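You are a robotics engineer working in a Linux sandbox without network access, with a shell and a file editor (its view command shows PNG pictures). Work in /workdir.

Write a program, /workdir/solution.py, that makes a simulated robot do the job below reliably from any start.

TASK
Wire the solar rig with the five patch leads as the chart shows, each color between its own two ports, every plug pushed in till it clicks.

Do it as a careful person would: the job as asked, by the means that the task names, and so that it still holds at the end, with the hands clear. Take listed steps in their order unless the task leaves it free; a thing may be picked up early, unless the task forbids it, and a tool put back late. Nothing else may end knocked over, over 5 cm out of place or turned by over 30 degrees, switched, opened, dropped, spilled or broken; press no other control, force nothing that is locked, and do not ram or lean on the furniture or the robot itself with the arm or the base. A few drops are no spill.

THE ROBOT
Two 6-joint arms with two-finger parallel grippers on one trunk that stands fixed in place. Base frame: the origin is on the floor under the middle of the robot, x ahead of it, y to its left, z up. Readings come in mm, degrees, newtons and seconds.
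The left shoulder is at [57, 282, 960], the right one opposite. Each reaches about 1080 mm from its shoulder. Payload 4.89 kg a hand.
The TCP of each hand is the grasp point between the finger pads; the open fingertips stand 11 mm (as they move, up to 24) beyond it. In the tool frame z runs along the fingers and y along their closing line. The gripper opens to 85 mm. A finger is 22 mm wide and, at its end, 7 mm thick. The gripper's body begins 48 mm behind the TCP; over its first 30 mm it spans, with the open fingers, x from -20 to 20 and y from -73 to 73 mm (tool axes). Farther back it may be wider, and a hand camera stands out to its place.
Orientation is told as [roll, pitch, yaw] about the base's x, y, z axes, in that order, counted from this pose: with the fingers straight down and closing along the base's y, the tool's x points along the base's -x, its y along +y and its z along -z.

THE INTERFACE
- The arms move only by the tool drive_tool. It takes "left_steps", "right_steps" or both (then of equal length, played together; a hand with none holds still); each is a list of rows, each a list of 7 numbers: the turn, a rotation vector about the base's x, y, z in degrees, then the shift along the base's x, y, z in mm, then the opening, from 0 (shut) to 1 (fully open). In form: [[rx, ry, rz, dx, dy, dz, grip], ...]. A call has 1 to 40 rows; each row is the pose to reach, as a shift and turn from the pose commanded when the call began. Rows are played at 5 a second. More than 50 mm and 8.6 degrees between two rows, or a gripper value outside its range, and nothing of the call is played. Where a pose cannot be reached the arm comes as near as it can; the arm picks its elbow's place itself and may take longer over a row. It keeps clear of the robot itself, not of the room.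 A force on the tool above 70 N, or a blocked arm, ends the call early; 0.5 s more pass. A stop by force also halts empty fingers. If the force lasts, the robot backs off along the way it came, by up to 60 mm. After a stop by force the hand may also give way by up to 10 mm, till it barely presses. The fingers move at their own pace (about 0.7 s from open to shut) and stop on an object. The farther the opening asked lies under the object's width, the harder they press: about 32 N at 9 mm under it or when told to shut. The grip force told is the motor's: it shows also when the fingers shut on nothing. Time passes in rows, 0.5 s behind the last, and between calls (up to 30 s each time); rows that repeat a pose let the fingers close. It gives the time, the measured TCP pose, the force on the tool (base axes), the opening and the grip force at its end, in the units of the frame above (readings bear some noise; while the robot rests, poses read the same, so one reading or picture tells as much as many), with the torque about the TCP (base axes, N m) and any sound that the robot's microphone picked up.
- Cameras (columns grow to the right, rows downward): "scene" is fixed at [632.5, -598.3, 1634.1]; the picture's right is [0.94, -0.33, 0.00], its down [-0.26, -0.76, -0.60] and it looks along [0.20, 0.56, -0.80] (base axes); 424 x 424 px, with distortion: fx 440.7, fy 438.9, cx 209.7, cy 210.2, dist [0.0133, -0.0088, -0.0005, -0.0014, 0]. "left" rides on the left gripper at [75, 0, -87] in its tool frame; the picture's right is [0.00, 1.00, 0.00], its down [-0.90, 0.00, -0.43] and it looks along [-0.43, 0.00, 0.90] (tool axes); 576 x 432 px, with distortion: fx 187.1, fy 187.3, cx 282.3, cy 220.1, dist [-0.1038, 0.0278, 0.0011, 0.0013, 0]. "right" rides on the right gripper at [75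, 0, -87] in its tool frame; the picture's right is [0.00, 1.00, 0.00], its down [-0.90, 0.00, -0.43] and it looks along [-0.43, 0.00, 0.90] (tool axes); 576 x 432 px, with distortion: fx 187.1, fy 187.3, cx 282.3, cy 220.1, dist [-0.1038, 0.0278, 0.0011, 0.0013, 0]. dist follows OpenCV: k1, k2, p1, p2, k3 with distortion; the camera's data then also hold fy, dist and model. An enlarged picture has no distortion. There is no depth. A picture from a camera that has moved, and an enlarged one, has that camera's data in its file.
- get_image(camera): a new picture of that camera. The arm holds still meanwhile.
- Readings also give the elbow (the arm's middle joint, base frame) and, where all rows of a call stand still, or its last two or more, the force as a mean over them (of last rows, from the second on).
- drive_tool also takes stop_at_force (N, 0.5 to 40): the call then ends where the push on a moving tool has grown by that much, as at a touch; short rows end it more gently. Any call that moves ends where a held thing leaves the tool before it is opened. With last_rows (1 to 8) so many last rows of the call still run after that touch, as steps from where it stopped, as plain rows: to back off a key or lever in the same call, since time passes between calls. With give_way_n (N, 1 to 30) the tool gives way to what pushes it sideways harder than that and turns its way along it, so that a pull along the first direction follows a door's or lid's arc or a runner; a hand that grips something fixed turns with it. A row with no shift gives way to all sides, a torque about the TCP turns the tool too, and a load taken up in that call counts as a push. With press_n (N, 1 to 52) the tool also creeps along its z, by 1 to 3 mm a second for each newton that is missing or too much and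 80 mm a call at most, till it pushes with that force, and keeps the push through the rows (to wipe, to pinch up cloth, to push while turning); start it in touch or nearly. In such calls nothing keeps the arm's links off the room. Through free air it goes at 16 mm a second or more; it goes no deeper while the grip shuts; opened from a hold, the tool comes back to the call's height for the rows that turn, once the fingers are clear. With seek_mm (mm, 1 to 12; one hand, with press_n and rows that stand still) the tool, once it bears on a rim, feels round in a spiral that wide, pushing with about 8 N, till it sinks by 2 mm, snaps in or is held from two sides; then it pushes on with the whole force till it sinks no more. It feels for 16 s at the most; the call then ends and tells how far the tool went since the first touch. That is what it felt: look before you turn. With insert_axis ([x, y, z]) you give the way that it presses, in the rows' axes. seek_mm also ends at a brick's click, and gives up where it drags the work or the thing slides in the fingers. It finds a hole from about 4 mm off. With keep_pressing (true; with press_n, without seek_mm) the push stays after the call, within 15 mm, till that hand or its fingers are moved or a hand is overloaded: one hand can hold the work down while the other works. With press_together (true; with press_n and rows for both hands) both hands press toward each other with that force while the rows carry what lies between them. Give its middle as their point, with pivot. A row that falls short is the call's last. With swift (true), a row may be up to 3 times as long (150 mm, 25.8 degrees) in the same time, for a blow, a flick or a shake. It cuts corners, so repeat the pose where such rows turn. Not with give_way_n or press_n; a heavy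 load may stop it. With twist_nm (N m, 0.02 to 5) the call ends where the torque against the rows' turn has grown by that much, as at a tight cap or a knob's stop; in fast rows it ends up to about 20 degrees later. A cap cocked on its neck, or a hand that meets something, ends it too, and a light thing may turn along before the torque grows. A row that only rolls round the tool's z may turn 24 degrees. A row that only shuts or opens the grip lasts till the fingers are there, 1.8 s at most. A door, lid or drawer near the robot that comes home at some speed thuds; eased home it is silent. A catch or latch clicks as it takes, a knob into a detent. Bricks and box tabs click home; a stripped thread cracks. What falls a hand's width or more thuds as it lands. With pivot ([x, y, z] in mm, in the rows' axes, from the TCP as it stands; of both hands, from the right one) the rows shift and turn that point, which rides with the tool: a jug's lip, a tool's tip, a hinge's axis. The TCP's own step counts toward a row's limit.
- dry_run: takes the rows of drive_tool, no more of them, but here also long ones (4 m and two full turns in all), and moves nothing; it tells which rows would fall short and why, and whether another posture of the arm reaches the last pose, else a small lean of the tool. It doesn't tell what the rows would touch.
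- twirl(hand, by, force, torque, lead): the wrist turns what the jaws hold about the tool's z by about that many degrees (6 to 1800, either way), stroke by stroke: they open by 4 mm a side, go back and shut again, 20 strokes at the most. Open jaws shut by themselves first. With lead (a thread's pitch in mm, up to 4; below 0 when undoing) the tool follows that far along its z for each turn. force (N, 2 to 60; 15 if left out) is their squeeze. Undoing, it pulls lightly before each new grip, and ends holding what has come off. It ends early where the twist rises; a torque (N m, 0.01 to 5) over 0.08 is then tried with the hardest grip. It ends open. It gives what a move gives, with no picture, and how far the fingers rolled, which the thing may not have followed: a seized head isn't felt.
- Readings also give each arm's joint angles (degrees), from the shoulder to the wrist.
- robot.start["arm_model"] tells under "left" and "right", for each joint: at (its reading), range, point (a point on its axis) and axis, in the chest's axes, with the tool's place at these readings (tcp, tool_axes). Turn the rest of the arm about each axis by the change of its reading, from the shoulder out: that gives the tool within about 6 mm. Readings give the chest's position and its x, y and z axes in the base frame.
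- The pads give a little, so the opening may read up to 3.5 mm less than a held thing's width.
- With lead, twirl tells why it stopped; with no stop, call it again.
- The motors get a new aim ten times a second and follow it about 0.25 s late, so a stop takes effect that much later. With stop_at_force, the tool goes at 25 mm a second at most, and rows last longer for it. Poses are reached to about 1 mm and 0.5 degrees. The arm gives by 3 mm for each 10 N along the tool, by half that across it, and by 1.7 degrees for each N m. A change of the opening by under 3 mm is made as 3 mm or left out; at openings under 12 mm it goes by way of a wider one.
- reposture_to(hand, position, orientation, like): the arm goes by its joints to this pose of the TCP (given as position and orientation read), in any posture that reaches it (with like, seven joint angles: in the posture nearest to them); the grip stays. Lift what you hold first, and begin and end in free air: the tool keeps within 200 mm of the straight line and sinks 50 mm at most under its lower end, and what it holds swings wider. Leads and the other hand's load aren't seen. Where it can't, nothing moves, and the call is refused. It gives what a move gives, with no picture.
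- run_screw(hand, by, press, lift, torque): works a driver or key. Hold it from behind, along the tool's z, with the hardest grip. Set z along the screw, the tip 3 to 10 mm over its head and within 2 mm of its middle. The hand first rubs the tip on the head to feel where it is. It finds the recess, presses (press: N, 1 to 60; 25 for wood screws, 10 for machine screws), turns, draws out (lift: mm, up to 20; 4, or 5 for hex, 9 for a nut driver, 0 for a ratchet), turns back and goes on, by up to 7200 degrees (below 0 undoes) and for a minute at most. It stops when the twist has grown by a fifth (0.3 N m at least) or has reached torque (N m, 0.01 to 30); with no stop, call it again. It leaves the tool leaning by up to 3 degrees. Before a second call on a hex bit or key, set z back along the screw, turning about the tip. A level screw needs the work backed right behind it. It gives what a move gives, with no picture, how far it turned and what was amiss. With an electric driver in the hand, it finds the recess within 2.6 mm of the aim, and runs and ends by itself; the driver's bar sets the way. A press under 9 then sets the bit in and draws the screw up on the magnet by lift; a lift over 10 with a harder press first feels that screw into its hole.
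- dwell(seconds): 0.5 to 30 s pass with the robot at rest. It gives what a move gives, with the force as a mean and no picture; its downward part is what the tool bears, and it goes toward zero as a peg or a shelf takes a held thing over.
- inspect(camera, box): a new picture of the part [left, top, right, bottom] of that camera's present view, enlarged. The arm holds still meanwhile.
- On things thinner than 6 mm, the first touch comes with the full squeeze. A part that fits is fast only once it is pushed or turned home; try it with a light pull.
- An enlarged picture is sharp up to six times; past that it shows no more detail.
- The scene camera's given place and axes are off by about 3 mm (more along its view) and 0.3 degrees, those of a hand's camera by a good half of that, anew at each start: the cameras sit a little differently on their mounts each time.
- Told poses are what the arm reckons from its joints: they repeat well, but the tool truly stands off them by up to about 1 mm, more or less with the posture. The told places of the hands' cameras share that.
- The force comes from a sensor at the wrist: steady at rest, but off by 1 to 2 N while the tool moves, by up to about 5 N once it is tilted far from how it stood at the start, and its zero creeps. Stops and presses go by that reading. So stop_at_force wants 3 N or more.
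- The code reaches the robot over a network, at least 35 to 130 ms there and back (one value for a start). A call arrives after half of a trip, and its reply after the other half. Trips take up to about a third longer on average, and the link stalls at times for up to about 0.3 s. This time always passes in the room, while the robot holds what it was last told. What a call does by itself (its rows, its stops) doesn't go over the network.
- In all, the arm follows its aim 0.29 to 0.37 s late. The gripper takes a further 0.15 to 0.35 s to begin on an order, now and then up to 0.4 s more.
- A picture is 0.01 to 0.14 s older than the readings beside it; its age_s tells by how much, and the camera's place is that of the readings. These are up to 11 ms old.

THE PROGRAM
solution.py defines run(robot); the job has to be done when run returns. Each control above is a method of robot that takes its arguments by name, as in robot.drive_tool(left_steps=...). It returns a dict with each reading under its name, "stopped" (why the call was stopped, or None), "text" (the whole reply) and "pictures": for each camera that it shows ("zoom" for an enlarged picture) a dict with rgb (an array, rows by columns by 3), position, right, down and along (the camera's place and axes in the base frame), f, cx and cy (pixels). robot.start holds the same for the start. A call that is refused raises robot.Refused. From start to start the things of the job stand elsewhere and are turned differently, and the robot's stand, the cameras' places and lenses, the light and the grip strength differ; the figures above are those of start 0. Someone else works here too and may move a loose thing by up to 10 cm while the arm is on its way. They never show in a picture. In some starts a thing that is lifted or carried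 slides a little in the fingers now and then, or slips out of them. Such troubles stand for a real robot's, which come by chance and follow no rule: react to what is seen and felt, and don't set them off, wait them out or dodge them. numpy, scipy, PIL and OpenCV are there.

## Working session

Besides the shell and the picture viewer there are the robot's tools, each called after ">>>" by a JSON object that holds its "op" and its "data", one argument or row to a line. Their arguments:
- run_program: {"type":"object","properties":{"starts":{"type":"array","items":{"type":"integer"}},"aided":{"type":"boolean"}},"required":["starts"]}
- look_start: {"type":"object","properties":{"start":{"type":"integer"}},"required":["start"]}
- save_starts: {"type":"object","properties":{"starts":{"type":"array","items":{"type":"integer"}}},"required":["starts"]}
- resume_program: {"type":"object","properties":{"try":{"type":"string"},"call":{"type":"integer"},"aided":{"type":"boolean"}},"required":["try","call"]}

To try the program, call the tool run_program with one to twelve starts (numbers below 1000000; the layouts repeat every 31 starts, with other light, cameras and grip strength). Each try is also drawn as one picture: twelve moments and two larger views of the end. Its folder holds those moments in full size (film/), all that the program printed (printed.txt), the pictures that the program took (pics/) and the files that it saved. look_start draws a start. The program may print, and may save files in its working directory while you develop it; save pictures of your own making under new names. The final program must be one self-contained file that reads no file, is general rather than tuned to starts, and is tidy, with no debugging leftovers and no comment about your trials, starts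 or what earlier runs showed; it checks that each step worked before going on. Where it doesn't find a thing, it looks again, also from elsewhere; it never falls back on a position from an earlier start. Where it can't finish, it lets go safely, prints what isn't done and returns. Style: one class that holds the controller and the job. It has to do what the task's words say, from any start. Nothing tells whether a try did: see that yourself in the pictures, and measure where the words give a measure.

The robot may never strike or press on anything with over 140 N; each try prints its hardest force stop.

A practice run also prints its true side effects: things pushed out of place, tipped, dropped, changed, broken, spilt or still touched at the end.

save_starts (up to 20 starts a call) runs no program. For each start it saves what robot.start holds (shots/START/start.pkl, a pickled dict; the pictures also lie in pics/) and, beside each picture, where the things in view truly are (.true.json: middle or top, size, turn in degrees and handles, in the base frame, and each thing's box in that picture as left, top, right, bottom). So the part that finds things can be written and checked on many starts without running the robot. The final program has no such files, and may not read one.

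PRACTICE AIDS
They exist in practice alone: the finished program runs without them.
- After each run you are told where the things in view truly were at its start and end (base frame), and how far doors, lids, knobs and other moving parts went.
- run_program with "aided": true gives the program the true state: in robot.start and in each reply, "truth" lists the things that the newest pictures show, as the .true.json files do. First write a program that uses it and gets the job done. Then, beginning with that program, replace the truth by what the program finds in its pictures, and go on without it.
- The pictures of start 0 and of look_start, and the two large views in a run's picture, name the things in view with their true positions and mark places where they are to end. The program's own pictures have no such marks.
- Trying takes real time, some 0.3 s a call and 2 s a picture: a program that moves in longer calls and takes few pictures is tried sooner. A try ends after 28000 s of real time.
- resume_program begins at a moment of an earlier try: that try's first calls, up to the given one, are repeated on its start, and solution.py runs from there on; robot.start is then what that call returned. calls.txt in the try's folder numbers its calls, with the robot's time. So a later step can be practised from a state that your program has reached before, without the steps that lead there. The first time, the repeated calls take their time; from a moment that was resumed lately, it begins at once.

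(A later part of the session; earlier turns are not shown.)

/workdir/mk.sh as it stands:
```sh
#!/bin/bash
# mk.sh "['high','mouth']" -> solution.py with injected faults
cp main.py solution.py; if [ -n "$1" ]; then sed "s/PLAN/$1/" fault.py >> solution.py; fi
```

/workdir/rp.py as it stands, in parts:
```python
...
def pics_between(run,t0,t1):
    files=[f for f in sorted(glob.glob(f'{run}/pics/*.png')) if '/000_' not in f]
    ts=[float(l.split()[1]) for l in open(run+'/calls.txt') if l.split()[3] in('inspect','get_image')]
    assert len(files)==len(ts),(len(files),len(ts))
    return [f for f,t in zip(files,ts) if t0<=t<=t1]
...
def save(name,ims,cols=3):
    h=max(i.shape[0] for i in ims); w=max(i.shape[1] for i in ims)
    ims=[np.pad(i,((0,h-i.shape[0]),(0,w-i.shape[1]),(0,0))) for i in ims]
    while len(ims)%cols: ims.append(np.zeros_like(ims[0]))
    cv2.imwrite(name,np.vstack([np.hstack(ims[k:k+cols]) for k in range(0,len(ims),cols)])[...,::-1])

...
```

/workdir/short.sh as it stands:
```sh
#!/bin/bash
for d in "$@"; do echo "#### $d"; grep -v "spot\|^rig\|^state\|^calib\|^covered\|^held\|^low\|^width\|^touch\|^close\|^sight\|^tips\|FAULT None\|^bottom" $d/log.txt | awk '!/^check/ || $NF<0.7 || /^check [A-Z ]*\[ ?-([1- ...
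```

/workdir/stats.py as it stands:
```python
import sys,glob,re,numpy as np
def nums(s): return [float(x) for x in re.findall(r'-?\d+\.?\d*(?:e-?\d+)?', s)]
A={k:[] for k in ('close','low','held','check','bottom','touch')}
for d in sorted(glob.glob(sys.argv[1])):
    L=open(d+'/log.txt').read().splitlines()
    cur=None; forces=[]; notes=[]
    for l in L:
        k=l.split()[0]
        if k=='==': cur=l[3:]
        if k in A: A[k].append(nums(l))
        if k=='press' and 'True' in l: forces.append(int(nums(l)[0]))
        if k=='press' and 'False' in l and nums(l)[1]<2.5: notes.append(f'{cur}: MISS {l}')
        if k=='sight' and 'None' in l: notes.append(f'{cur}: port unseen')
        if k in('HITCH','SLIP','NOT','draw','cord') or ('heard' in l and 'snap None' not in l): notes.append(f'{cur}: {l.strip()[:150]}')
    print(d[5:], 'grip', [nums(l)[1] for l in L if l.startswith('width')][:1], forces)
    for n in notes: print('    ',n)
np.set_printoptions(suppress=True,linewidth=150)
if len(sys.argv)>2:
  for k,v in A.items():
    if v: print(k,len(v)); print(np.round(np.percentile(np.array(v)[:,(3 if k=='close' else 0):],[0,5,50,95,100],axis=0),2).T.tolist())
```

>>> {"op": "run_program", "data": {
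  "starts": [42,46,51,53,54,57]
}}

```text
start 42: the program ran to its end; ended at 680 s after 437 calls; force stops 0; side effects: none; picture: runs/022_start42/film.png
truly, at the start (base frame, mm): yellow patch lead middle [595.0, 151.0, 743.0]; yellow patch plug middle [656.0, 257.0, 746.0], turned -57.0 degrees; yellow patch plug middle [717.0, 161.0, 746.0], turned -57.0 degrees; red patch lead middle [629.0, 4.0, 744.0]; red patch plug middle [719.0, 84.0, 746.0], turned -75.0 degrees; red patch plug middle [748.0, -26.0, 746.0], turned -78.0 degrees; purple patch lead middle [678.0, -91.0, 744.0]; purple patch plug middle [724.0, 23.0, 746.0], turned -51.0 degrees; purple patch plug middle [792.0, -62.0, 746.0], turned -46.0 degrees; blue patch lead middle [714.0, -184.0, 744.0]; blue patch plug middle [809.0, -105.0, 747.0], turned -78.0 degrees; blue patch plug middle [834.0, -217.0, 746.0], turned -78.0 degrees; green patch lead middle [684.0, -271.0, 744.0]; green patch plug middle [761.0, -175.0, 745.0], turned -66.0 degrees; green patch plug middle [804.0, -281.0, 745.0], turned -66.0 degrees; black jack insert middle [652.0, 480.0, 758.0], turned -78.0 degrees
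truly, at the end (base frame, mm): yellow patch lead middle [689.0, 230.0, 758.0]; yellow patch plug middle [765.0, 348.0, 776.0], turned -78.0 degrees; yellow patch plug middle [805.0, 152.0, 776.0], turned -78.0 degrees; red patch lead middle [698.0, 152.0, 758.0]; red patch plug middle [786.0, 245.0, 776.0], turned -78.0 degrees; red patch plug middle [815.0, 103.0, 776.0], turned -79.0 degrees; purple patch lead middle [746.0, -43.0, 760.0]; purple patch plug middle [825.0, 54.0, 776.0], turned -78.0 degrees; purple patch plug middle [845.0, -44.0, 775.0], turned -78.0 degrees; blue patch lead middle [767.0, -177.0, 757.0]; blue patch plug middle [857.0, -92.0, 776.0], turned -78.0 degrees; blue patch plug middle [886.0, -234.0, 776.0], turned -79.0 degrees; green patch lead middle [788.0, -259.0, 760.0]; green patch plug middle [865.0, -142.0, 776.0], turned -78.0 degrees; green patch plug middle [906.0, -338.0, 776.0], turned -79.0 degrees; brass panel nut middle [522.0, 543.0, 765.0], turned -78.0 degrees
Setback: there is no room for the fingers at the blue plug
Setback: there is no room for the fingers at the blue plug
Setback: there is no room for the fingers at the blue plug
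Setback: the blue plug is not where it was seen
All ten plugs are in.

start 46: the program ran to its end; ended at 588 s after 386 calls; force stops 0; side effects: none; picture: runs/022_start46/film.png
truly, at the start (base frame, mm): yellow patch lead middle [675.0, 430.0, 743.0]; yellow patch plug middle [792.0, 467.0, 746.0], turned -101.0 degrees; yellow patch plug middle [770.0, 355.0, 746.0], turned -101.0 degrees; red patch lead middle [674.0, 187.0, 743.0]; red patch plug middle [780.0, 248.0, 746.0], turned -88.0 degrees; red patch plug middle [784.0, 134.0, 746.0], turned -88.0 degrees; purple patch lead middle [718.0, 9.0, 743.0]; purple patch plug middle [812.0, 87.0, 746.0], turned -78.0 degrees; purple patch plug middle [835.0, -25.0, 746.0], turned -78.0 degrees; blue patch lead middle [722.0, -170.0, 743.0]; blue patch plug middle [810.0, -82.0, 746.0], turned -72.0 degrees; blue patch plug middle [844.0, -191.0, 746.0], turned -72.0 degrees; green patch lead middle [771.0, -340.0, 743.0]; green patch plug middle [854.0, -251.0, 745.0], turned -71.0 degrees; green patch plug middle [892.0, -358.0, 745.0], turned -71.0 degrees; brass panel nut middle [570.0, 520.0, 765.0], turned -78.0 degrees
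truly, at the end (base frame, mm): yellow patch lead middle [724.0, 264.0, 760.0]; yellow patch plug middle [801.0, 383.0, 776.0], turned -78.0 degrees; yellow patch plug middle [841.0, 187.0, 776.0], turned -79.0 degrees; red patch lead middle [734.0, 189.0, 757.0]; red patch plug middle [822.0, 280.0, 776.0], turned -78.0 degrees; red patch plug middle [851.0, 138.0, 776.0], turned -78.0 degrees; purple patch lead middle [766.0, 20.0, 758.0]; purple patch plug middle [861.0, 89.0, 776.0], turned -78.0 degrees; purple patch plug middle [881.0, -9.0, 776.0], turned -79.0 degrees; blue patch lead middle [803.0, -148.0, 758.0]; blue patch plug middle [893.0, -57.0, 776.0], turned -79.0 degrees; blue patch plug middle [922.0, -199.0, 776.0], turned -78.0 degrees; green patch lead middle [823.0, -225.0, 760.0]; green patch plug middle [901.0, -107.0, 776.0], turned -78.0 degrees; green patch plug middle [941.0, -302.0, 776.0], turned -79.0 degrees; brass panel nut middle [558.0, 578.0, 765.0], turned -78.0 degrees
Setback: there is no room for the fingers at the yellow plug
Setback: there is no room for the fingers at the yellow plug
All ten plugs are in.

start 51: the program ran to its end; ended at 580 s after 384 calls; force stops 0; side effects: none; picture: runs/022_start51/film.png
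truly, at the start (base frame, mm): yellow patch lead middle [639.0, 440.0, 743.0]; yellow patch plug middle [751.0, 490.0, 746.0], turned -94.0 degrees; yellow patch plug middle [743.0, 376.0, 746.0], turned -94.0 degrees; red patch lead middle [636.0, 273.0, 743.0]; red patch plug middle [756.0, 300.0, 746.0], turned -105.0 degrees; red patch plug middle [726.0, 190.0, 746.0], turned -105.0 degrees; purple patch lead middle [634.0, 28.0, 743.0]; purple patch plug middle [726.0, 107.0, 746.0], turned -77.0 degrees; purple patch plug middle [752.0, -4.0, 746.0], turned -77.0 degrees; blue patch lead middle [715.0, -112.0, 743.0]; blue patch plug middle [811.0, -34.0, 746.0], turned -78.0 degrees; blue patch plug middle [834.0, -146.0, 746.0], turned -78.0 degrees; green patch lead middle [753.0, -299.0, 743.0]; green patch plug middle [844.0, -217.0, 745.0], turned -76.0 degrees; green patch plug middle [872.0, -328.0, 745.0], turned -76.0 degrees; brass panel nut middle [534.0, 555.0, 765.0], turned -78.0 degrees
truly, at the end (base frame, mm): yellow patch lead middle [688.0, 300.0, 760.0]; yellow patch plug middle [765.0, 419.0, 776.0], turned -78.0 degrees; yellow patch plug middle [805.0, 223.0, 776.0], turned -79.0 degrees; red patch lead middle [698.0, 225.0, 757.0]; red patch plug middle [786.0, 316.0, 776.0], turned -78.0 degrees; red patch plug middle [816.0, 174.0, 776.0], turned -78.0 degrees; purple patch lead middle [731.0, 56.0, 758.0]; purple patch plug middle [825.0, 125.0, 776.0], turned -79.0 degrees; purple patch plug middle [846.0, 27.0, 776.0], turned -78.0 degrees; blue patch lead middle [767.0, -113.0, 758.0]; blue patch plug middle [857.0, -22.0, 776.0], turned -78.0 degrees; blue patch plug middle [886.0, -164.0, 776.0], turned -78.0 degrees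; green patch lead middle [788.0, -190.0, 760.0]; green patch plug middle [865.0, -71.0, 776.0], turned -78.0 degrees; green patch plug middle [906.0, -267.0, 776.0], turned -79.0 degrees; brass panel nut middle [534.0, 555.0, 765.0], turned -78.0 degrees
Setback: there is no room for the fingers at the yellow plug
Setback: there is no room for the fingers at the yellow plug
All ten plugs are in.

start 53: the program ran to its end; ended at 545 s after 344 calls; force stops 0; side effects: none; picture: runs/022_start53/film.png
truly, at the start (base frame, mm): yellow patch lead middle [617.0, 389.0, 743.0]; yellow patch plug middle [736.0, 417.0, 746.0], turned -104.0 degrees; yellow patch plug middle [708.0, 307.0, 746.0], turned -104.0 degrees; red patch lead middle [640.0, 148.0, 743.0]; red patch plug middle [722.0, 239.0, 746.0], turned -70.0 degrees; red patch plug middle [761.0, 132.0, 746.0], turned -70.0 degrees; purple patch lead middle [674.0, 40.0, 748.0]; purple patch plug middle [704.0, 158.0, 746.0], turned -44.0 degrees; purple patch plug middle [785.0, 78.0, 746.0], turned -44.0 degrees; blue patch lead middle [631.0, 9.0, 743.0]; blue patch plug middle [754.0, 23.0, 746.0], turned -111.0 degrees; blue patch plug middle [714.0, -84.0, 746.0], turned -111.0 degrees; green patch lead middle [632.0, -161.0, 741.0]; green patch plug middle [754.0, -149.0, 745.0], turned -112.0 degrees; green patch plug middle [711.0, -254.0, 745.0], turned -112.0 degrees; brass panel nut middle [534.0, 626.0, 765.0], turned -78.0 degrees
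truly, at the end (base frame, mm): yellow patch lead middle [689.0, 372.0, 758.0]; yellow patch plug middle [765.0, 489.0, 776.0], turned -78.0 degrees; yellow patch plug middle [805.0, 293.0, 776.0], turned -78.0 degrees; red patch lead middle [701.0, 286.0, 758.0]; red patch plug middle [786.0, 386.0, 776.0], turned -78.0 degrees; red patch plug middle [816.0, 244.0, 776.0], turned -78.0 degrees; purple patch lead middle [735.0, 153.0, 767.0]; purple patch plug middle [825.0, 196.0, 776.0], turned -79.0 degrees; purple patch plug middle [846.0, 98.0, 776.0], turned -79.0 degrees; blue patch lead middle [767.0, -40.0, 757.0]; blue patch plug middle [857.0, 49.0, 776.0], turned -79.0 degrees; blue patch plug middle [886.0, -93.0, 775.0], turned -78.0 degrees; green patch lead middle [788.0, -119.0, 760.0]; green patch plug middle [865.0, -1.0, 776.0], turned -78.0 degrees; green patch plug middle [906.0, -196.0, 776.0], turned -79.0 degrees; brass panel nut middle [534.0, 626.0, 765.0], turned -78.0 degrees
All ten plugs are in.

start 54: the program ran to its end; ended at 546 s after 378 calls; force stops 0; side effects: none; picture: runs/022_start54/film.png
truly, at the start (base frame, mm): yellow patch lead middle [577.0, 319.0, 743.0]; yellow patch plug middle [696.0, 346.0, 746.0], turned -105.0 degrees; yellow patch plug middle [667.0, 236.0, 746.0], turned -105.0 degrees; red patch lead middle [630.0, 162.0, 743.0]; red patch plug middle [738.0, 219.0, 746.0], turned -90.0 degrees; red patch plug middle [738.0, 105.0, 746.0], turned -90.0 degrees; purple patch lead middle [655.0, 1.0, 743.0]; purple patch plug middle [767.0, 50.0, 746.0], turned -94.0 degrees; purple patch plug middle [759.0, -64.0, 746.0], turned -94.0 degrees; blue patch lead middle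 [638.0, -232.0, 743.0]; blue patch plug middle [702.0, -122.0, 746.0], turned -55.0 degrees; blue patch plug middle [755.0, -219.0, 747.0], turned -53.0 degrees; green patch lead middle [686.0, -335.0, 744.0]; green patch plug middle [805.0, -304.0, 745.0], turned -102.0 degrees; green patch plug middle [779.0, -414.0, 745.0], turned -104.0 degrees; sleeve pack middle [876.0, -518.0, 750.0], turned -81.0 degrees
truly, at the end (base frame, mm): yellow patch lead middle [688.0, 231.0, 759.0]; yellow patch plug middle [765.0, 348.0, 776.0], turned -78.0 degrees; yellow patch plug middle [805.0, 152.0, 776.0], turned -79.0 degrees; red patch lead middle [699.0, 151.0, 757.0]; red patch plug middle [786.0, 245.0, 776.0], turned -79.0 degrees; red patch plug middle [815.0, 103.0, 776.0], turned -78.0 degrees; purple patch lead middle [731.0, -15.0, 759.0]; purple patch plug middle [825.0, 54.0, 776.0], turned -79.0 degrees; purple patch plug middle [846.0, -44.0, 776.0], turned -79.0 degrees; blue patch lead middle [768.0, -187.0, 756.0]; blue patch plug middle [857.0, -93.0, 776.0], turned -78.0 degrees; blue patch plug middle [886.0, -235.0, 775.0], turned -79.0 degrees; green patch lead middle [788.0, -256.0, 760.0]; green patch plug middle [865.0, -142.0, 776.0], turned -78.0 degrees; green patch plug middle [906.0, -338.0, 776.0], turned -78.0 degrees; brass panel nut middle [522.0, 543.0, 765.0], turned -78.0 degrees
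Setback: the green plug is not where it was seen
Setback: the green plug is not where it was seen
All ten plugs are in.

start 57: the program ran to its end; ended at 518 s after 344 calls; force stops 0; side effects: none; picture: runs/022_start57/film.png
truly, at the start (base frame, mm): yellow patch lead middle [593.0, 337.0, 743.0]; yellow patch plug middle [640.0, 450.0, 746.0], turned -50.0 degrees; yellow patch plug middle [713.0, 362.0, 746.0], turned -51.0 degrees; red patch lead middle [614.0, 237.0, 744.0]; red patch plug middle [708.0, 315.0, 747.0], turned -79.0 degrees; red patch plug middle [733.0, 202.0, 746.0], turned -78.0 degrees; purple patch lead middle [646.0, 84.0, 745.0]; purple patch plug middle [742.0, 157.0, 747.0], turned -80.0 degrees; purple patch plug middle [764.0, 46.0, 746.0], turned -80.0 degrees; blue patch lead middle [648.0, 88.0, 744.0]; blue patch plug middle [774.0, 99.0, 746.0], turned -111.0 degrees; blue patch plug middle [724.0, -9.0, 747.0], turned -113.0 degrees; green patch lead middle [688.0, -278.0, 743.0]; green patch plug middle [770.0, -188.0, 745.0], turned -70.0 degrees; green patch plug middle [809.0, -295.0, 745.0], turned -70.0 degrees; brass panel nut middle [499.0, 590.0, 765.0], turned -78.0 degrees
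truly, at the end (base frame, mm): yellow patch lead middle [653.0, 337.0, 760.0]; yellow patch plug middle [730.0, 454.0, 776.0], turned -78.0 degrees; yellow patch plug middle [770.0, 258.0, 776.0], turned -79.0 degrees; red patch lead middle [663.0, 258.0, 757.0]; red patch plug middle [751.0, 351.0, 776.0], turned -79.0 degrees; red patch plug middle [780.0, 209.0, 776.0], turned -78.0 degrees; purple patch lead middle [696.0, 90.0, 758.0]; purple patch plug middle [790.0, 160.0, 776.0], turned -78.0 degrees; purple patch plug middle [810.0, 62.0, 776.0], turned -78.0 degrees; blue patch lead middle [732.0, -80.0, 758.0]; blue patch plug middle [822.0, 13.0, 776.0], turned -78.0 degrees; blue patch plug middle [851.0, -128.0, 776.0], turned -79.0 degrees; green patch lead middle [753.0, -153.0, 758.0]; green patch plug middle [830.0, -36.0, 776.0], turned -78.0 degrees; green patch plug middle [870.0, -232.0, 776.0], turned -78.0 degrees; brass panel nut middle [499.0, 590.0, 765.0], turned -78.0 degrees
All ten plugs are in.
```

```bash
cd /workdir && ./short.sh runs/022_* | cut -c1-900; python3 stats.py 'runs/022_*' 1 | tail -14
```

```text
#### runs/022_start42
== LOGGER USB right 245.7|press 21 False 5.84|press 25 True 10.19
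== ROUTER USB right 291.7|SLIP [ 1.   0.4 -0.5] -4.46 1.11 0.24|press 21 False 5.57|press 25 False 6.15|press 31 True 10.33
== REGULATOR PANEL left 388.5|press 21 False 6.23|press 25 True 10.49
== ROUTER LAN right 436.6|HITCH 446.4 there is no room for the fingers at the blue plug|check ROUTER LAN [0. 0. 0.] [ 0.  0. -0.] 0.0|NOT IN ROUTER LAN None
== ROUTER LAN right 456.0|HITCH 465.9 there is no room for the fingers at the blue plug|check ROUTER LAN [0. 0. 0.] [ 0.  0. -0.] 0.0|NOT IN ROUTER LAN None|draw 30 [-192.9 -115.8] [-0.4 -0.9] 35.95|cord 2.8
== ROUTER POWER right 505.5|SLIDE|press 21 True 11.82
== ROUTER LAN right 561.5|HITCH 574.4 there is no room for the fingers at the blue plug|check ROUTER LAN [0. 0. 0.] [ 0.  0. -0.] 0.0|NOT IN ROUTER LAN None
== ROUTER LAN right 583.4|HITCH 586.6 the blue plug is not where it was seen|check ROUTER LAN [0. 0. 0.] [ 0.  0. -0.] 0.0|NOT IN ROUTER LAN None|draw 30 [-165.1 -102.4] [-0.4 -0.9] 36.44|cord 2.8
== ROUTER LAN right 619.8|SLIP [ 3.4 -1.4 -2.3] -0.76 4.05 0.58|press 21 True 13.11|
#### runs/022_start46
== BATTERY DC left 61.1|press 21 False 5.66|press 25 True 9.69
== REGULATOR PANEL left 180.1|SLIP [ 0.1  0.  -1.3] -3.29 0.95 -0.96|press 21 False 5.57|press 25 True 10.09
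== SOLAR OUT left 234.0|HITCH 250.1 there is no room for the fingers at the yellow plug|check SOLAR OUT [0. 0. 0.] [0. 0. 0.] 0.0|NOT IN SOLAR OUT None
== SOLAR OUT left 260.2|HITCH 277.6 there is no room for the fingers at the yellow plug|check SOLAR OUT [0. 0. 0.] [0. 0. 0.] 0.0|NOT IN SOLAR OUT None|draw 12 [-61.4 363.2] [-0.8 -0.6] 126.82|cord 2.8
== ROUTER POWER left 356.3|press 21 False 6.31|press 25 True 10.75
== ROUTER USB right 442.4|press 21 False 5.7|press 25 True 9.84
== CAMERA LAN right 528.0|press 21 True 14.38|
#### runs/022_start51
== REGULATOR PANEL left 184.2|SLIP [ 0.9  0.2 -1.2] -3.35 1.47 -0.35|press 21 True 10.67
== SOLAR OUT left 231.4|HITCH 247.9 there is no room for the fingers at the yellow plug|check SOLAR OUT [0. 0. 0.] [ 0.  0. -0.] 0.0|NOT IN SOLAR OUT None
== SOLAR OUT left 258.9|HITCH 275.9 there is no room for the fingers at the yellow plug|check SOLAR OUT [0. 0. 0.] [ 0.  0. -0.] 0.0|NOT IN SOLAR OUT None|draw 13 [-63.5 365.3] [-0.8 -0.6] 129.43|cord 3.2
== CAMERA LAN right 517.3|press 21 True 13.33|
#### runs/022_start53
== BATTERY DC left 105.0|SLIP [ 2.1  0.1 -1.3] -1.42 2.45 0.42|press 21 True 12.16
== ROUTER USB right 287.6|press 21 False 5.85|press 25 True 9.67
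== CAMERA LAN right 478.5|SLIP [1.  0.1 1.3] 0.36 -0.23 1.67|press 21 True 11.29|
#### runs/022_start54
== ROUTER LAN right 268.3|SLIP [ 1.1  0.3 -0.1] -0.43 0.87 0.73|press 21 True 13.86
== ROUTER USB right 434.6|HITCH 438.9 the green plug is not where it was seen|check ROUTER USB [-0.  0.  0.] [ 0.  0. -0.] 0.0|NOT IN ROUTER USB None
== ROUTER USB right 443.8|HITCH 447.2 the green plug is not where it was seen|check ROUTER USB [-0.  0.  0.] [ 0.  0. -0.] 0.0|NOT IN ROUTER USB None|draw 32 [-177.9 -252.5] [-0.7 -0.7] 32.81|cord 2.1
== ROUTER USB right 478.6|SLIP [ 4.  -0.3 -1.3] 1.98 3.81 1.89|press 21 False 3.82|press 25 True 8.26|check CAMERA LAN [-0.4 -0.2 -0. ] [ 0.1 -0.4 -0.1] 0.88|
#### runs/022_start57
== SOLAR OUT left 62.5|SLIP [ 0.6  0.1 -0.6] -2.79 0.81 0.0|press 21 True 11.19
== REGULATOR BATTERY left 141.2|press 21 False 6.08|press 25 True 10.34
== ROUTER USB right 189.8|press 21 False 4.28|press 25 True 9.33
== LOGGER USB right 234.8|press 21 False 5.34|press 25 True 9.96
== CAMERA LAN right 279.4|SLIP [ 0.6  0.8 -0.9] -2.58 1.03 -0.29|press 21 True 13.56
== ROUTER POWER left 372.2|press 21 False 5.65|press 25 True 9.66
== BATTERY DC left 456.8|press 21 True 10.3|
     SOLAR OUT left 62.5: SLIP [ 0.6  0.1 -0.6] -2.79 0.81 0.0
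     CAMERA LAN right 279.4: SLIP [ 0.6  0.8 -0.9] -2.58 1.03 -0.29
close 68
[[-0.8, -0.4, -0.0, 0.92, 5.3], [-1.9, -1.23, -0.45, 0.4, 0.9], [-62.0, -31.4, 11.6, 52.88, 54.6], [0.44, 0.95, 1.0, 1.0, 1.0]]
low 60
[[-1.5, -1.2, -0.4, 0.5, 5.5], [-4.9, -0.3, 0.1, 1.26, 3.0], [-2.4, -0.12, 1.2, 3.0, 3.2], [-0.5, -0.3, -0.05, 0.4, 0.6], [-6.7, -0.6, 0.1, 1.02, 5.2], [-62.0, -31.87, 11.15, 43.94, 51.8], [0.78, 0.82, 1.0, 1.0, 1.0]]
held 120
[[-1.5, -0.4, 0.5, 1.5, 4.0], [-1.6, -1.1, 0.1, 1.2, 1.3], [-2.3, -1.2, -0.3, 0.6, 1.3], [-4.46, -1.7, -0.38, 0.64, 1.98], [0.6, 0.77, 0.92, 0.99, 1.0]]
check 70
[[-0.4, 0.0, 0.5, 1.05, 1.2], [-0.5, -0.4, 0.05, 0.66, 1.1], [0.0, 0.0, -0.0, 0.0, 0.0], [-0.3, -0.26, 0.0, 0.15, 0.2], [-0.7, -0.55, 0.0, 0.75, 1.1], [-0.8, -0.36, -0.0, 0.6, 0.9], [0.0, 0.0, 0.96, 1.0, 1.0]]
bottom 60
[[-0.87, -0.53, 0.38, 1.6, 2.24]]
touch 73
[[-0.6, -0.44, 0.2, 0.82, 1.3], [-1.4, -0.5, 0.1, 0.74, 1.4], [-3.5, -2.98, -0.2, 17.96, 32.7]]
```

View /workdir/runs/022_start54/film.png

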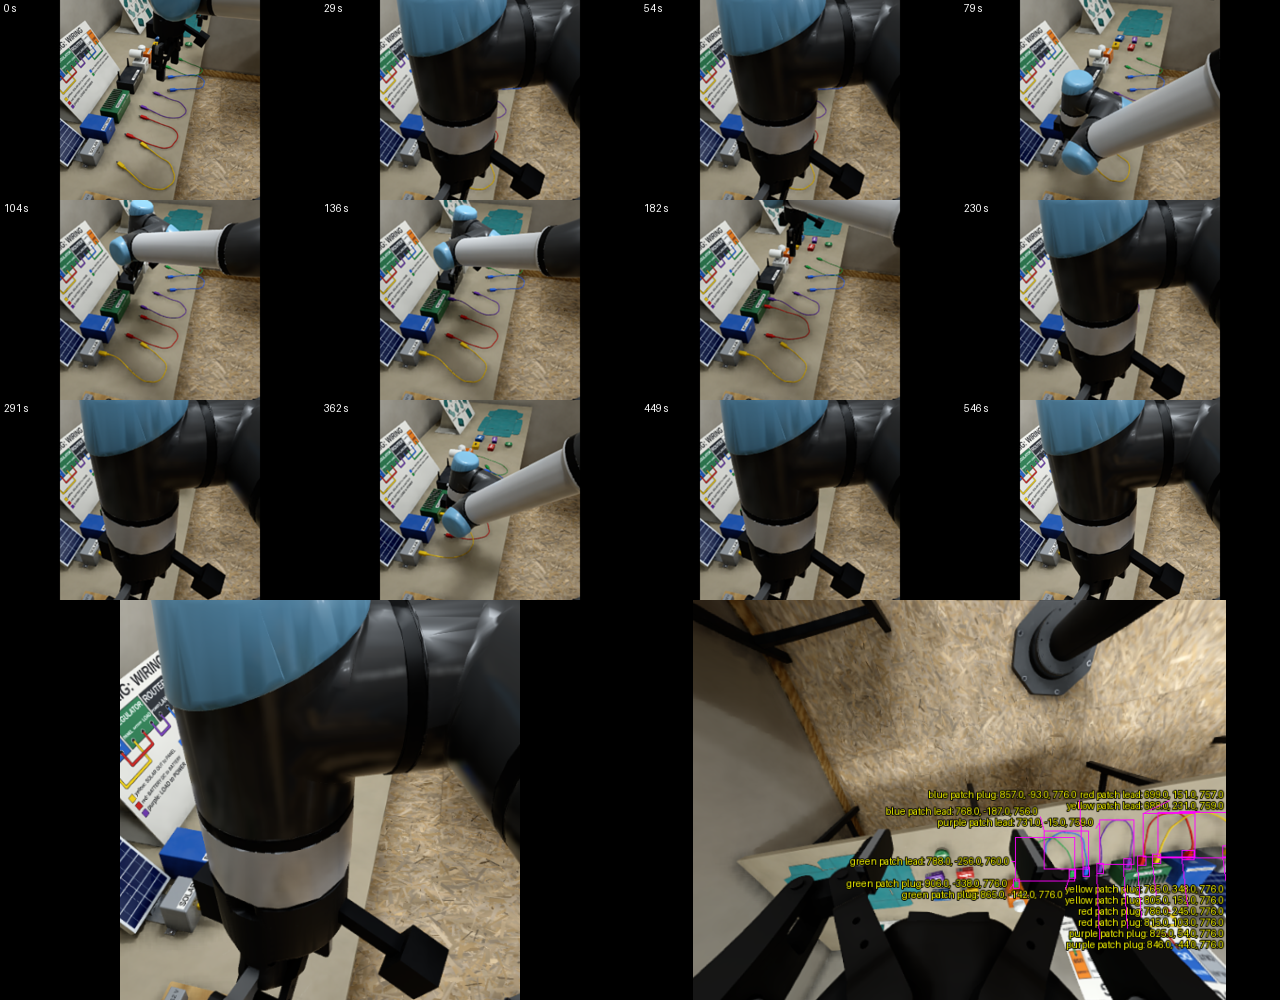

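```bash
cd /workdir && grep -n -A32 "== ROUTER USB right 434" runs/022_start54/log.txt | cut -c1-150; cat rp.py | head -50
```

```text
199:== ROUTER USB right 434.6
200-HITCH 438.9 the green plug is not where it was seen
201-check ROUTER USB [-0.  0.  0.] [ 0.  0. -0.] 0.0
202-NOT IN ROUTER USB None
203-   spot 17 0.76 [ 872.7 -240.8] -18
204-covered []
205-== ROUTER USB right 443.8
206-HITCH 447.2 the green plug is not where it was seen
207-check ROUTER USB [-0.  0.  0.] [ 0.  0. -0.] 0.0
208-NOT IN ROUTER USB None
209-   spot 17 0.76 [ 872.7 -240.8] -18
210-covered []
211-draw 32 [-177.9 -252.5] [-0.7 -0.7] 32.81
212-touch [ 0.1  0.4 -0.8]
213-cord 2.1
214-   spot 17 0.83 [ 812.2 -234.8] 12
215-covered []
216-== ROUTER USB right 478.6
217-   spot 17 0.86 [ 811.2 -235. ] 12
218-close [ 811.5 -235.4  745.1] [-0.2 -0.1 20.9] 1.0
219-touch [0.2 0.1 3.8]
220-low [5.5 3.  0.4] [-0.2 -0.7 28. ] 1.0
221-width 17.1 43.1
222-held [ 4.  -0.3 -1.3] 1.98 0.96
223-SLIP [ 4.  -0.3 -1.3] 1.98 3.81 1.89
224-tips [-6.3  0.3  1.5]
225-held [ 1.5  0.1 -1.7] -1.59 0.96
226-tips [-6.3  0.3  1.5]
227-sight [-0.  -0.2 -0.4]
228-press 21 False 3.82 [-0.1  1. ] [-20.5  -0.4   4.5] 16.8
229-   heard/stopped 510.4 snap None
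230-press 25 True 8.26 [0.4 1. ] [-22.7  -0.6   4.2] 16.8
231-bottom -0.69
import json,glob,cv2,numpy as np,re,main as m
from scipy.spatial.transform import Rotation
def load(path, mount=np.zeros(6), tint=m.BENCH_TINT):
    d=json.load(open(path[:-4]+'.json')); rgb=cv2.imread(path)[...,::-1]
    axes=np.column_stack([d['right'],d['down'],d['along']])
    told=m.frame(np.array(d['position'],float),Rotation.from_matrix(axes).as_matrix())
    return m.Picture(np.float32(rgb/tint),m.nudged(told,mount),np.array([d['f'],d.get('fy',d['f'])]),np.array([d['cx'],d['cy']]),d.get('dist',np.zeros(5)))
def pics_between(run,t0,t1):
    files=[f for f in sorted(glob.glob(f'{run}/pics/*.png')) if '/000_' not in f]
    ts=[float(l.split()[1]) for l in open(run+'/calls.txt') if l.split()[3] in('inspect','get_image')]
    assert len(files)==len(ts),(len(files),len(ts))
    return [f for f,t in zip(files,ts) if t0<=t<=t1]
def mount_of(run,hand):
    l=[x for x in open(run+'/log.txt') if x.startswith('calib '+hand)][-1]
    return np.array([float(v) for v in l.split('[')[1].split(']')[0].split()])[4:]
def draw(pic,plug,color,col=(255,255,255),im=None):
    im=np.clip(pic.rgb,0,255).astype(np.uint8).copy() if im is None else im
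    for part in m.plug_hulls(m.CHART[color][0])[:2]:
        poly=m.outline(pic,plug,part,5)[2]
        cv2.polylines(im,[np.int32(poly*16)],True,col,1,cv2.LINE_AA,4)
    return im
def save(name,ims,cols=3):
    h=max(i.shape[0] for i in ims); w=max(i.shape[1] for i in ims)
    ims=[np.pad(i,((0,h-i.shape[0]),(0,w-i.shape[1]),(0,0))) for i in ims]
    while len(ims)%cols: ims.append(np.zeros_like(ims[0]))
    cv2.imwrite(name,np.vstack([np.hstack(ims[k:k+cols]) for k in range(0,len(ims),cols)])[...,::-1])

def fake(run,hand):
    j=m.SolarRigJob.__new__(m.SolarRigJob); j.hand=hand; j.seated=set()
    l=[x for x in open(run+'/log.txt') if x.startswith('calib '+hand)][-1]
    p=[float(v) for v in l.split('[')[2].split(']')[0].split()]; yaw=float(l.split(']')[2].split()[0])
    j.rigs={hand:m.pose(*p,yaw=yaw)}
    return j
```

```bash
cd /workdir && python3 -c "
from rp import *
fs=pics_between('runs/022_start54',428,484)
print(fs)
save('v/g54.png',[cv2.imread(f)[...,::-1] for f in [fs[i] for i in (1,2,3,8,9,10)]],3)
"
```

```text
['runs/022_start54/pics/336_zoom.png', 'runs/022_start54/pics/337_zoom.png', 'runs/022_start54/pics/341_zoom.png', 'runs/022_start54/pics/343_zoom.png', 'runs/022_start54/pics/345_zoom.png', 'runs/022_start54/pics/346_zoom.png', 'runs/022_start54/pics/350_zoom.png', 'runs/022_start54/pics/353_zoom.png', 'runs/022_start54/pics/355_zoom.png', 'runs/022_start54/pics/356_zoom.png', 'runs/022_start54/pics/359_zoom.png', 'runs/022_start54/pics/372_zoom.png', 'runs/022_start54/pics/373_zoom.png', 'runs/022_start54/pics/377_zoom.png']
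```

View /workdir/v/g54.png

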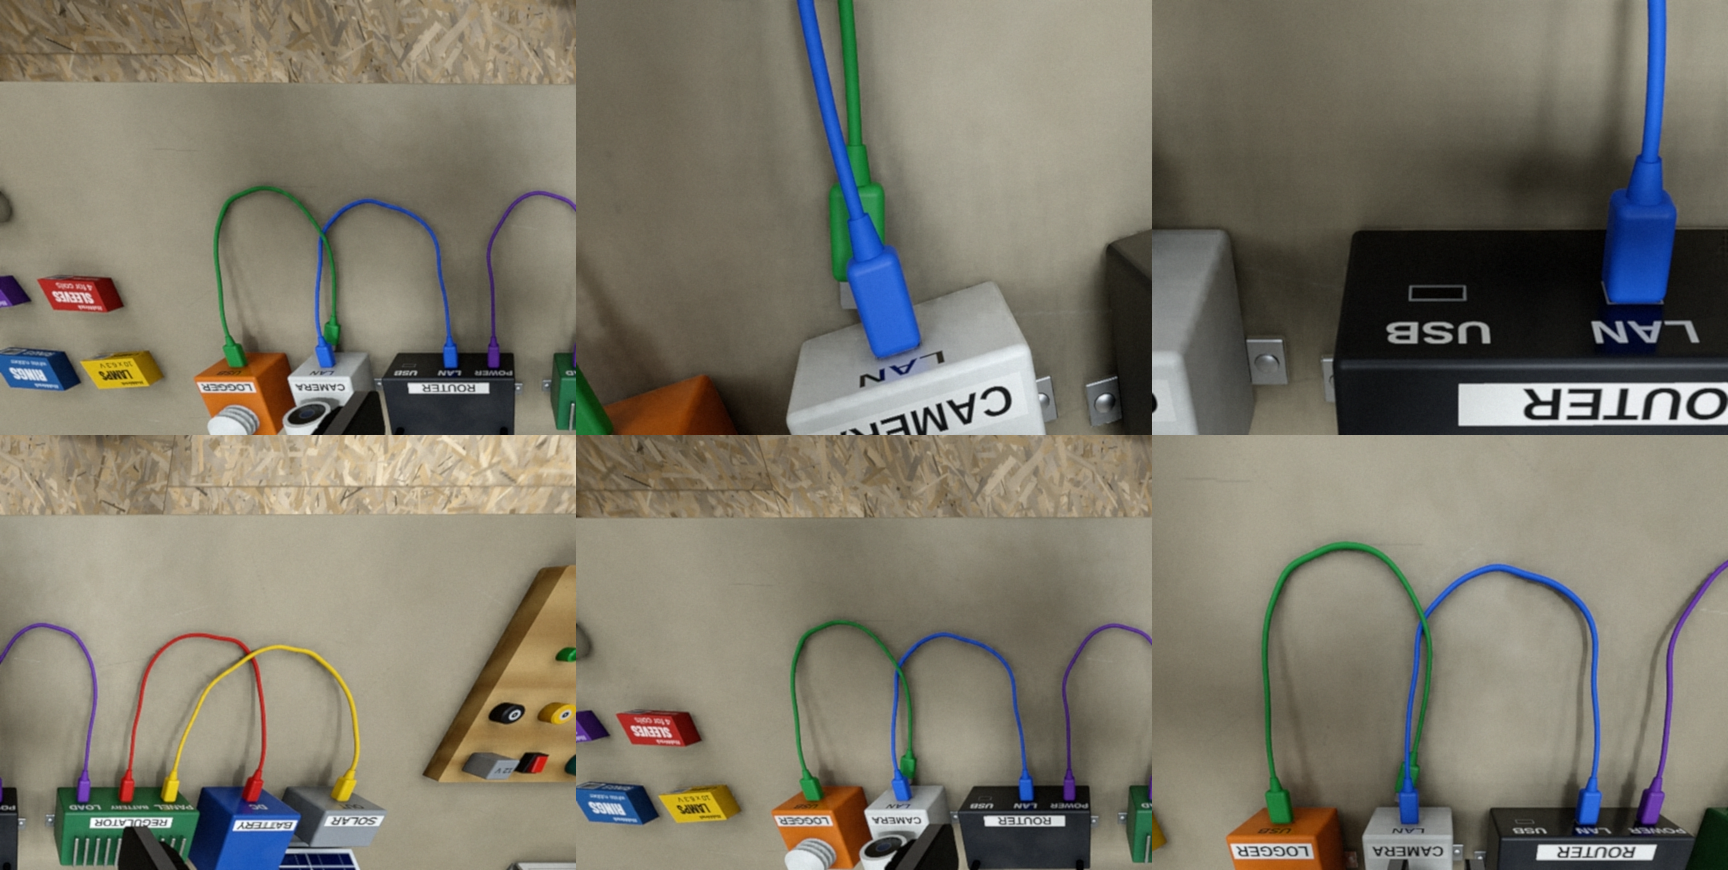

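```bash
cd /workdir && cat fault.py; ./mk.sh "['high','mouth','half','halfloose','tug','pull','off','turn','turnback','roll']"
```

```text
class Faulty(SolarRigJob):
    plan = PLAN
    count = 0
    fault = None

    def drop(self):
        dbg("   FAULT drop")
        self.set_opening(35)
        self.set_opening(0)

    def carry(self, name):
        self.fault = self.plan[self.count] if self.count < len(self.plan) else None
        self.count += 1
        dbg("FAULT", self.fault)
        if self.fault in ("turn", "turnback"):
            self.move(shifted(self.tool(), Z * 25 - self.rig[:3, 0] * 40))
            self.move(self.tool() @ pose(yaw=80 if self.fault == "turn" else -120), step=20)
            self.drop()
            self.check_grip()
        if self.fault == "high":
            self.move(shifted(self.tool(), Z * 55), step=20)
            self.drop()
        if self.fault == "roll":
            self.move(shifted(self.tool(), Z * 60 - self.rig[:3, 0] * 40), step=20)
            at = self.tool() @ self.held
            self.move(at @ pose(roll=55) @ inv(self.held), step=20)
            self.drop()
            self.travel(self.rig @ tool_pose(-125, 40, 200))
            self.check_grip()
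        super().carry(name)

    def insert(self, name):
        super().insert(name)
        if self.fault in ("pull", "tug"):
            self.play(self.steps_to(shifted(self.tool(), -self.rig[:3, 0] * 30), 4)[:8 if self.fault == "pull" else 1])
            for _ in range(12):
                if "pop" in str(self.now.get("heard")) or self.fault == "pull":
                    break
                self.play([[0, 0, 0, *(-self.rig[:3, 0] * 1.0)]])
            dbg("   pulled", self.now.get("heard"), self.read("wrist_force"), self.plug_in_hand(self.port(name))[0] + BODY)
        self.fault = None

    def sight_port(self, name):
        port = super().sight_port(name)
        if self.fault == "off":
            self.fault = None
            return port @ pose(y=3.5)
        return port

    def push_home(self, port):
        if self.fault == "mouth":
            self.fault = None
            self.drop()
        if self.fault in ("half", "halfloose"):
            self.press(port, 9, rows=12)
            dbg("   half depth", self.plug_in_hand(port)[0] + BODY + SHAPE_OF[self.holding].tip, self.now.get("heard"))
            self.ease(port)
            if self.fault == "half":
                return True
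            self.fault = None
            self.let_go()
            raise RuntimeError("fault")
        return super().push_home(port)


def run(robot):
    Faulty(robot).run()
```

>>> {"op": "run_program", "data": {
  "starts": [6,11,26,3],
  "aided": true
}}

```text
start 6: the program ran to its end; ended at 1010 s after 734 calls; force stops 0; side effects: rig green lead a on the floor; rig green lead b on the floor; picture: runs/023_start6/film.png
truly, at the start (base frame, mm): yellow patch lead middle [591.0, 283.0, 744.0]; yellow patch plug middle [694.0, 365.0, 746.0], turned -81.0 degrees; yellow patch plug middle [697.0, 244.0, 747.0], turned -71.0 degrees; red patch lead middle [627.0, 165.0, 744.0]; red patch plug middle [750.0, 190.0, 746.0], turned -101.0 degrees; red patch plug middle [714.0, 84.0, 746.0], turned -108.0 degrees; purple patch lead middle [683.0, -26.0, 743.0]; purple patch plug middle [777.0, 51.0, 746.0], turned -78.0 degrees; purple patch plug middle [800.0, -60.0, 746.0], turned -78.0 degrees; blue patch lead middle [679.0, -184.0, 743.0]; blue patch plug middle [782.0, -115.0, 746.0], turned -84.0 degrees; blue patch plug middle [795.0, -228.0, 746.0], turned -84.0 degrees; green patch lead middle [706.0, -394.0, 743.0]; green patch plug middle [755.0, -282.0, 745.0], turned -52.0 degrees; green patch plug middle [826.0, -371.0, 745.0], turned -52.0 degrees; black jack insert middle [652.0, 480.0, 758.0], turned -78.0 degrees
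truly, at the end (base frame, mm): yellow patch lead middle [689.0, 230.0, 758.0]; yellow patch plug middle [765.0, 348.0, 776.0], turned -78.0 degrees; yellow patch plug middle [805.0, 152.0, 776.0], turned -79.0 degrees; red patch lead middle [698.0, 154.0, 758.0]; red patch plug middle [786.0, 245.0, 776.0], turned -78.0 degrees; red patch plug middle [815.0, 103.0, 776.0], turned -78.0 degrees; purple patch lead middle [731.0, -15.0, 758.0]; purple patch plug middle [825.0, 54.0, 776.0], turned -78.0 degrees; purple patch plug middle [846.0, -44.0, 776.0], turned -78.0 degrees; blue patch lead middle [767.0, -184.0, 758.0]; blue patch plug middle [857.0, -92.0, 776.0], turned -78.0 degrees; blue patch plug middle [886.0, -235.0, 776.0], turned -78.0 degrees; green patch lead middle [660.0, -473.0, 3.0]; green patch plug middle [636.0, -541.0, 5.0], turned 121.0 degrees; green patch plug middle [615.0, -585.0, 5.0], turned -174.0 degrees; brass panel nut middle [522.0, 543.0, 765.0], turned -78.0 degrees
Setback: the yellow plug is not held by its flanks
Setback: the yellow plug is not held by its flanks
Setback: fault
Setback: the green plug is not held by its flanks
Setback: the green plug is not held by its flanks
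Setback: the green plug is not held by its flanks
Setback: the yellow plug is not held by its flanks
Not done: no plug clicked into ROUTER USB, LOGGER USB

start 11: the program ran to its end; ended at 958 s after 634 calls; force stops 0; side effects: none; picture: runs/023_start11/film.png
truly, at the start (base frame, mm): yellow patch lead middle [595.0, 151.0, 743.0]; yellow patch plug middle [656.0, 257.0, 746.0], turned -57.0 degrees; yellow patch plug middle [717.0, 161.0, 746.0], turned -57.0 degrees; red patch lead middle [629.0, 4.0, 744.0]; red patch plug middle [719.0, 84.0, 746.0], turned -75.0 degrees; red patch plug middle [748.0, -26.0, 746.0], turned -78.0 degrees; purple patch lead middle [678.0, -91.0, 744.0]; purple patch plug middle [724.0, 23.0, 746.0], turned -51.0 degrees; purple patch plug middle [792.0, -62.0, 746.0], turned -46.0 degrees; blue patch lead middle [714.0, -184.0, 744.0]; blue patch plug middle [809.0, -105.0, 747.0], turned -78.0 degrees; blue patch plug middle [834.0, -217.0, 746.0], turned -78.0 degrees; green patch lead middle [684.0, -271.0, 744.0]; green patch plug middle [761.0, -175.0, 745.0], turned -66.0 degrees; green patch plug middle [804.0, -281.0, 745.0], turned -66.0 degrees; brass panel nut middle [534.0, 484.0, 765.0], turned -78.0 degrees
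truly, at the end (base frame, mm): yellow patch lead middle [689.0, 231.0, 758.0]; yellow patch plug middle [765.0, 348.0, 776.0], turned -78.0 degrees; yellow patch plug middle [805.0, 152.0, 776.0], turned -78.0 degrees; red patch lead middle [698.0, 152.0, 758.0]; red patch plug middle [786.0, 245.0, 776.0], turned -78.0 degrees; red patch plug middle [815.0, 103.0, 776.0], turned -78.0 degrees; purple patch lead middle [738.0, -35.0, 760.0]; purple patch plug middle [825.0, 54.0, 776.0], turned -78.0 degrees; purple patch plug middle [846.0, -44.0, 776.0], turned -78.0 degrees; blue patch lead middle [768.0, -163.0, 757.0]; blue patch plug middle [857.0, -92.0, 776.0], turned -79.0 degrees; blue patch plug middle [886.0, -235.0, 776.0], turned -78.0 degrees; green patch lead middle [790.0, -264.0, 758.0]; green patch plug middle [865.0, -142.0, 776.0], turned -78.0 degrees; green patch plug middle [906.0, -338.0, 776.0], turned -79.0 degrees; brass panel nut middle [522.0, 543.0, 765.0], turned -78.0 degrees
Setback: the yellow plug is not held by its flanks
Setback: the yellow plug is not held by its flanks
Setback: fault
Setback: the green plug is not held by its flanks
Setback: the blue plug is not held by its flanks
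Setback: the right hand fell short: out of reach
Setback: the right hand fell short: out of reach
Setback: the right hand fell short: out of reach
Setback: the right hand fell short: out of reach
Setback: the right hand fell short: out of reach
Setback: the right hand fell short: out of reach
Setback: the right hand fell short: out of reach
Setback: the right hand fell short: out of reach
Setback: the right hand fell short: out of reach
Setback: the right hand fell short: out of reach
Setback: the right hand fell short: out of reach
Setback: the right hand fell short: out of reach
Setback: the right hand fell short: out of reach
Setback: the right hand fell short: out of reach
Setback: the right hand fell short: out of reach
Setback: the right hand fell short: out of reach
Setback: the right hand fell short: out of reach
Setback: the right hand fell short: out of reach
Setback: the left hand cannot get a look there
All ten plugs are in.

start 26: the program ran to its end; ended at 922 s after 614 calls; force stops 0; side effects: none; picture: runs/023_start26/film.png
truly, at the start (base frame, mm): yellow patch lead middle [593.0, 337.0, 743.0]; yellow patch plug middle [640.0, 450.0, 746.0], turned -50.0 degrees; yellow patch plug middle [713.0, 362.0, 746.0], turned -51.0 degrees; red patch lead middle [614.0, 237.0, 744.0]; red patch plug middle [708.0, 315.0, 747.0], turned -79.0 degrees; red patch plug middle [733.0, 202.0, 746.0], turned -78.0 degrees; purple patch lead middle [646.0, 84.0, 745.0]; purple patch plug middle [742.0, 157.0, 747.0], turned -80.0 degrees; purple patch plug middle [764.0, 46.0, 746.0], turned -80.0 degrees; blue patch lead middle [648.0, 88.0, 744.0]; blue patch plug middle [774.0, 99.0, 746.0], turned -111.0 degrees; blue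 patch plug middle [724.0, -9.0, 747.0], turned -113.0 degrees; green patch lead middle [688.0, -278.0, 743.0]; green patch plug middle [770.0, -188.0, 745.0], turned -70.0 degrees; green patch plug middle [809.0, -295.0, 745.0], turned -70.0 degrees; cut-off relay middle [673.0, 606.0, 766.0], turned -78.0 degrees
truly, at the end (base frame, mm): yellow patch lead middle [653.0, 336.0, 759.0]; yellow patch plug middle [730.0, 454.0, 776.0], turned -78.0 degrees; yellow patch plug middle [770.0, 258.0, 776.0], turned -79.0 degrees; red patch lead middle [663.0, 262.0, 758.0]; red patch plug middle [751.0, 351.0, 776.0], turned -79.0 degrees; red patch plug middle [780.0, 209.0, 776.0], turned -79.0 degrees; purple patch lead middle [695.0, 91.0, 758.0]; purple patch plug middle [790.0, 160.0, 776.0], turned -79.0 degrees; purple patch plug middle [810.0, 62.0, 776.0], turned -78.0 degrees; blue patch lead middle [731.0, -68.0, 757.0]; blue patch plug middle [822.0, 13.0, 776.0], turned -79.0 degrees; blue patch plug middle [851.0, -129.0, 776.0], turned -78.0 degrees; green patch lead middle [753.0, -154.0, 758.0]; green patch plug middle [830.0, -36.0, 776.0], turned -78.0 degrees; green patch plug middle [870.0, -232.0, 776.0], turned -79.0 degrees; brass panel nut middle [499.0, 590.0, 765.0], turned -78.0 degrees
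Setback: the yellow plug is not held by its flanks
Setback: the yellow plug is not held by its flanks
Setback: fault
Setback: the blue plug is not held by its flanks
Setback: the blue plug is not held by its flanks
Setback: the blue plug is not held by its flanks
All ten plugs are in.

start 3: the program ran to its end; ended at 935 s after 591 calls; force stops 0; side effects: none; picture: runs/023_start3/film.png
truly, at the start (base frame, mm): yellow patch lead middle [628.0, 319.0, 743.0]; yellow patch plug middle [724.0, 395.0, 746.0], turned -79.0 degrees; yellow patch plug middle [745.0, 282.0, 746.0], turned -79.0 degrees; red patch lead middle [686.0, 166.0, 744.0]; red patch plug middle [780.0, 243.0, 746.0], turned -78.0 degrees; red patch plug middle [803.0, 132.0, 746.0], turned -78.0 degrees; purple patch lead middle [639.0, 103.0, 743.0]; purple patch plug middle [748.0, 160.0, 746.0], turned -90.0 degrees; purple patch plug middle [747.0, 46.0, 746.0], turned -90.0 degrees; blue patch lead middle [687.0, -59.0, 743.0]; blue patch plug middle [792.0, 7.0, 746.0], turned -85.0 degrees; blue patch plug middle [801.0, -107.0, 746.0], turned -85.0 degrees; green patch lead middle [785.0, -380.0, 743.0]; green patch plug middle [835.0, -268.0, 745.0], turned -52.0 degrees; green patch plug middle [906.0, -358.0, 745.0], turned -52.0 degrees; brass panel nut middle [570.0, 520.0, 765.0], turned -78.0 degrees
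truly, at the end (base frame, mm): yellow patch lead middle [724.0, 265.0, 758.0]; yellow patch plug middle [801.0, 383.0, 776.0], turned -78.0 degrees; yellow patch plug middle [841.0, 187.0, 776.0], turned -79.0 degrees; red patch lead middle [746.0, 164.0, 759.0]; red patch plug middle [822.0, 280.0, 776.0], turned -78.0 degrees; red patch plug middle [851.0, 138.0, 776.0], turned -78.0 degrees; purple patch lead middle [766.0, 31.0, 759.0]; purple patch plug middle [861.0, 89.0, 776.0], turned -78.0 degrees; purple patch plug middle [881.0, -9.0, 776.0], turned -79.0 degrees; blue patch lead middle [804.0, -153.0, 758.0]; blue patch plug middle [893.0, -57.0, 776.0], turned -78.0 degrees; blue patch plug middle [922.0, -199.0, 776.0], turned -79.0 degrees; green patch lead middle [823.0, -223.0, 760.0]; green patch plug middle [901.0, -106.0, 776.0], turned -78.0 degrees; green patch plug middle [941.0, -303.0, 776.0], turned -79.0 degrees; brass panel nut middle [558.0, 578.0, 765.0], turned -78.0 degrees
Setback: the yellow plug is not held by its flanks
Setback: the yellow plug is not held by its flanks
Setback: fault
Setback: the green plug is not held by its flanks
Setback: the green plug is not held by its flanks
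Setback: the right hand fell short: out of reach
Setback: the right hand fell short: out of reach
Setback: the right hand fell short: out of reach
Setback: the right hand fell short: out of reach
All ten plugs are in.
```

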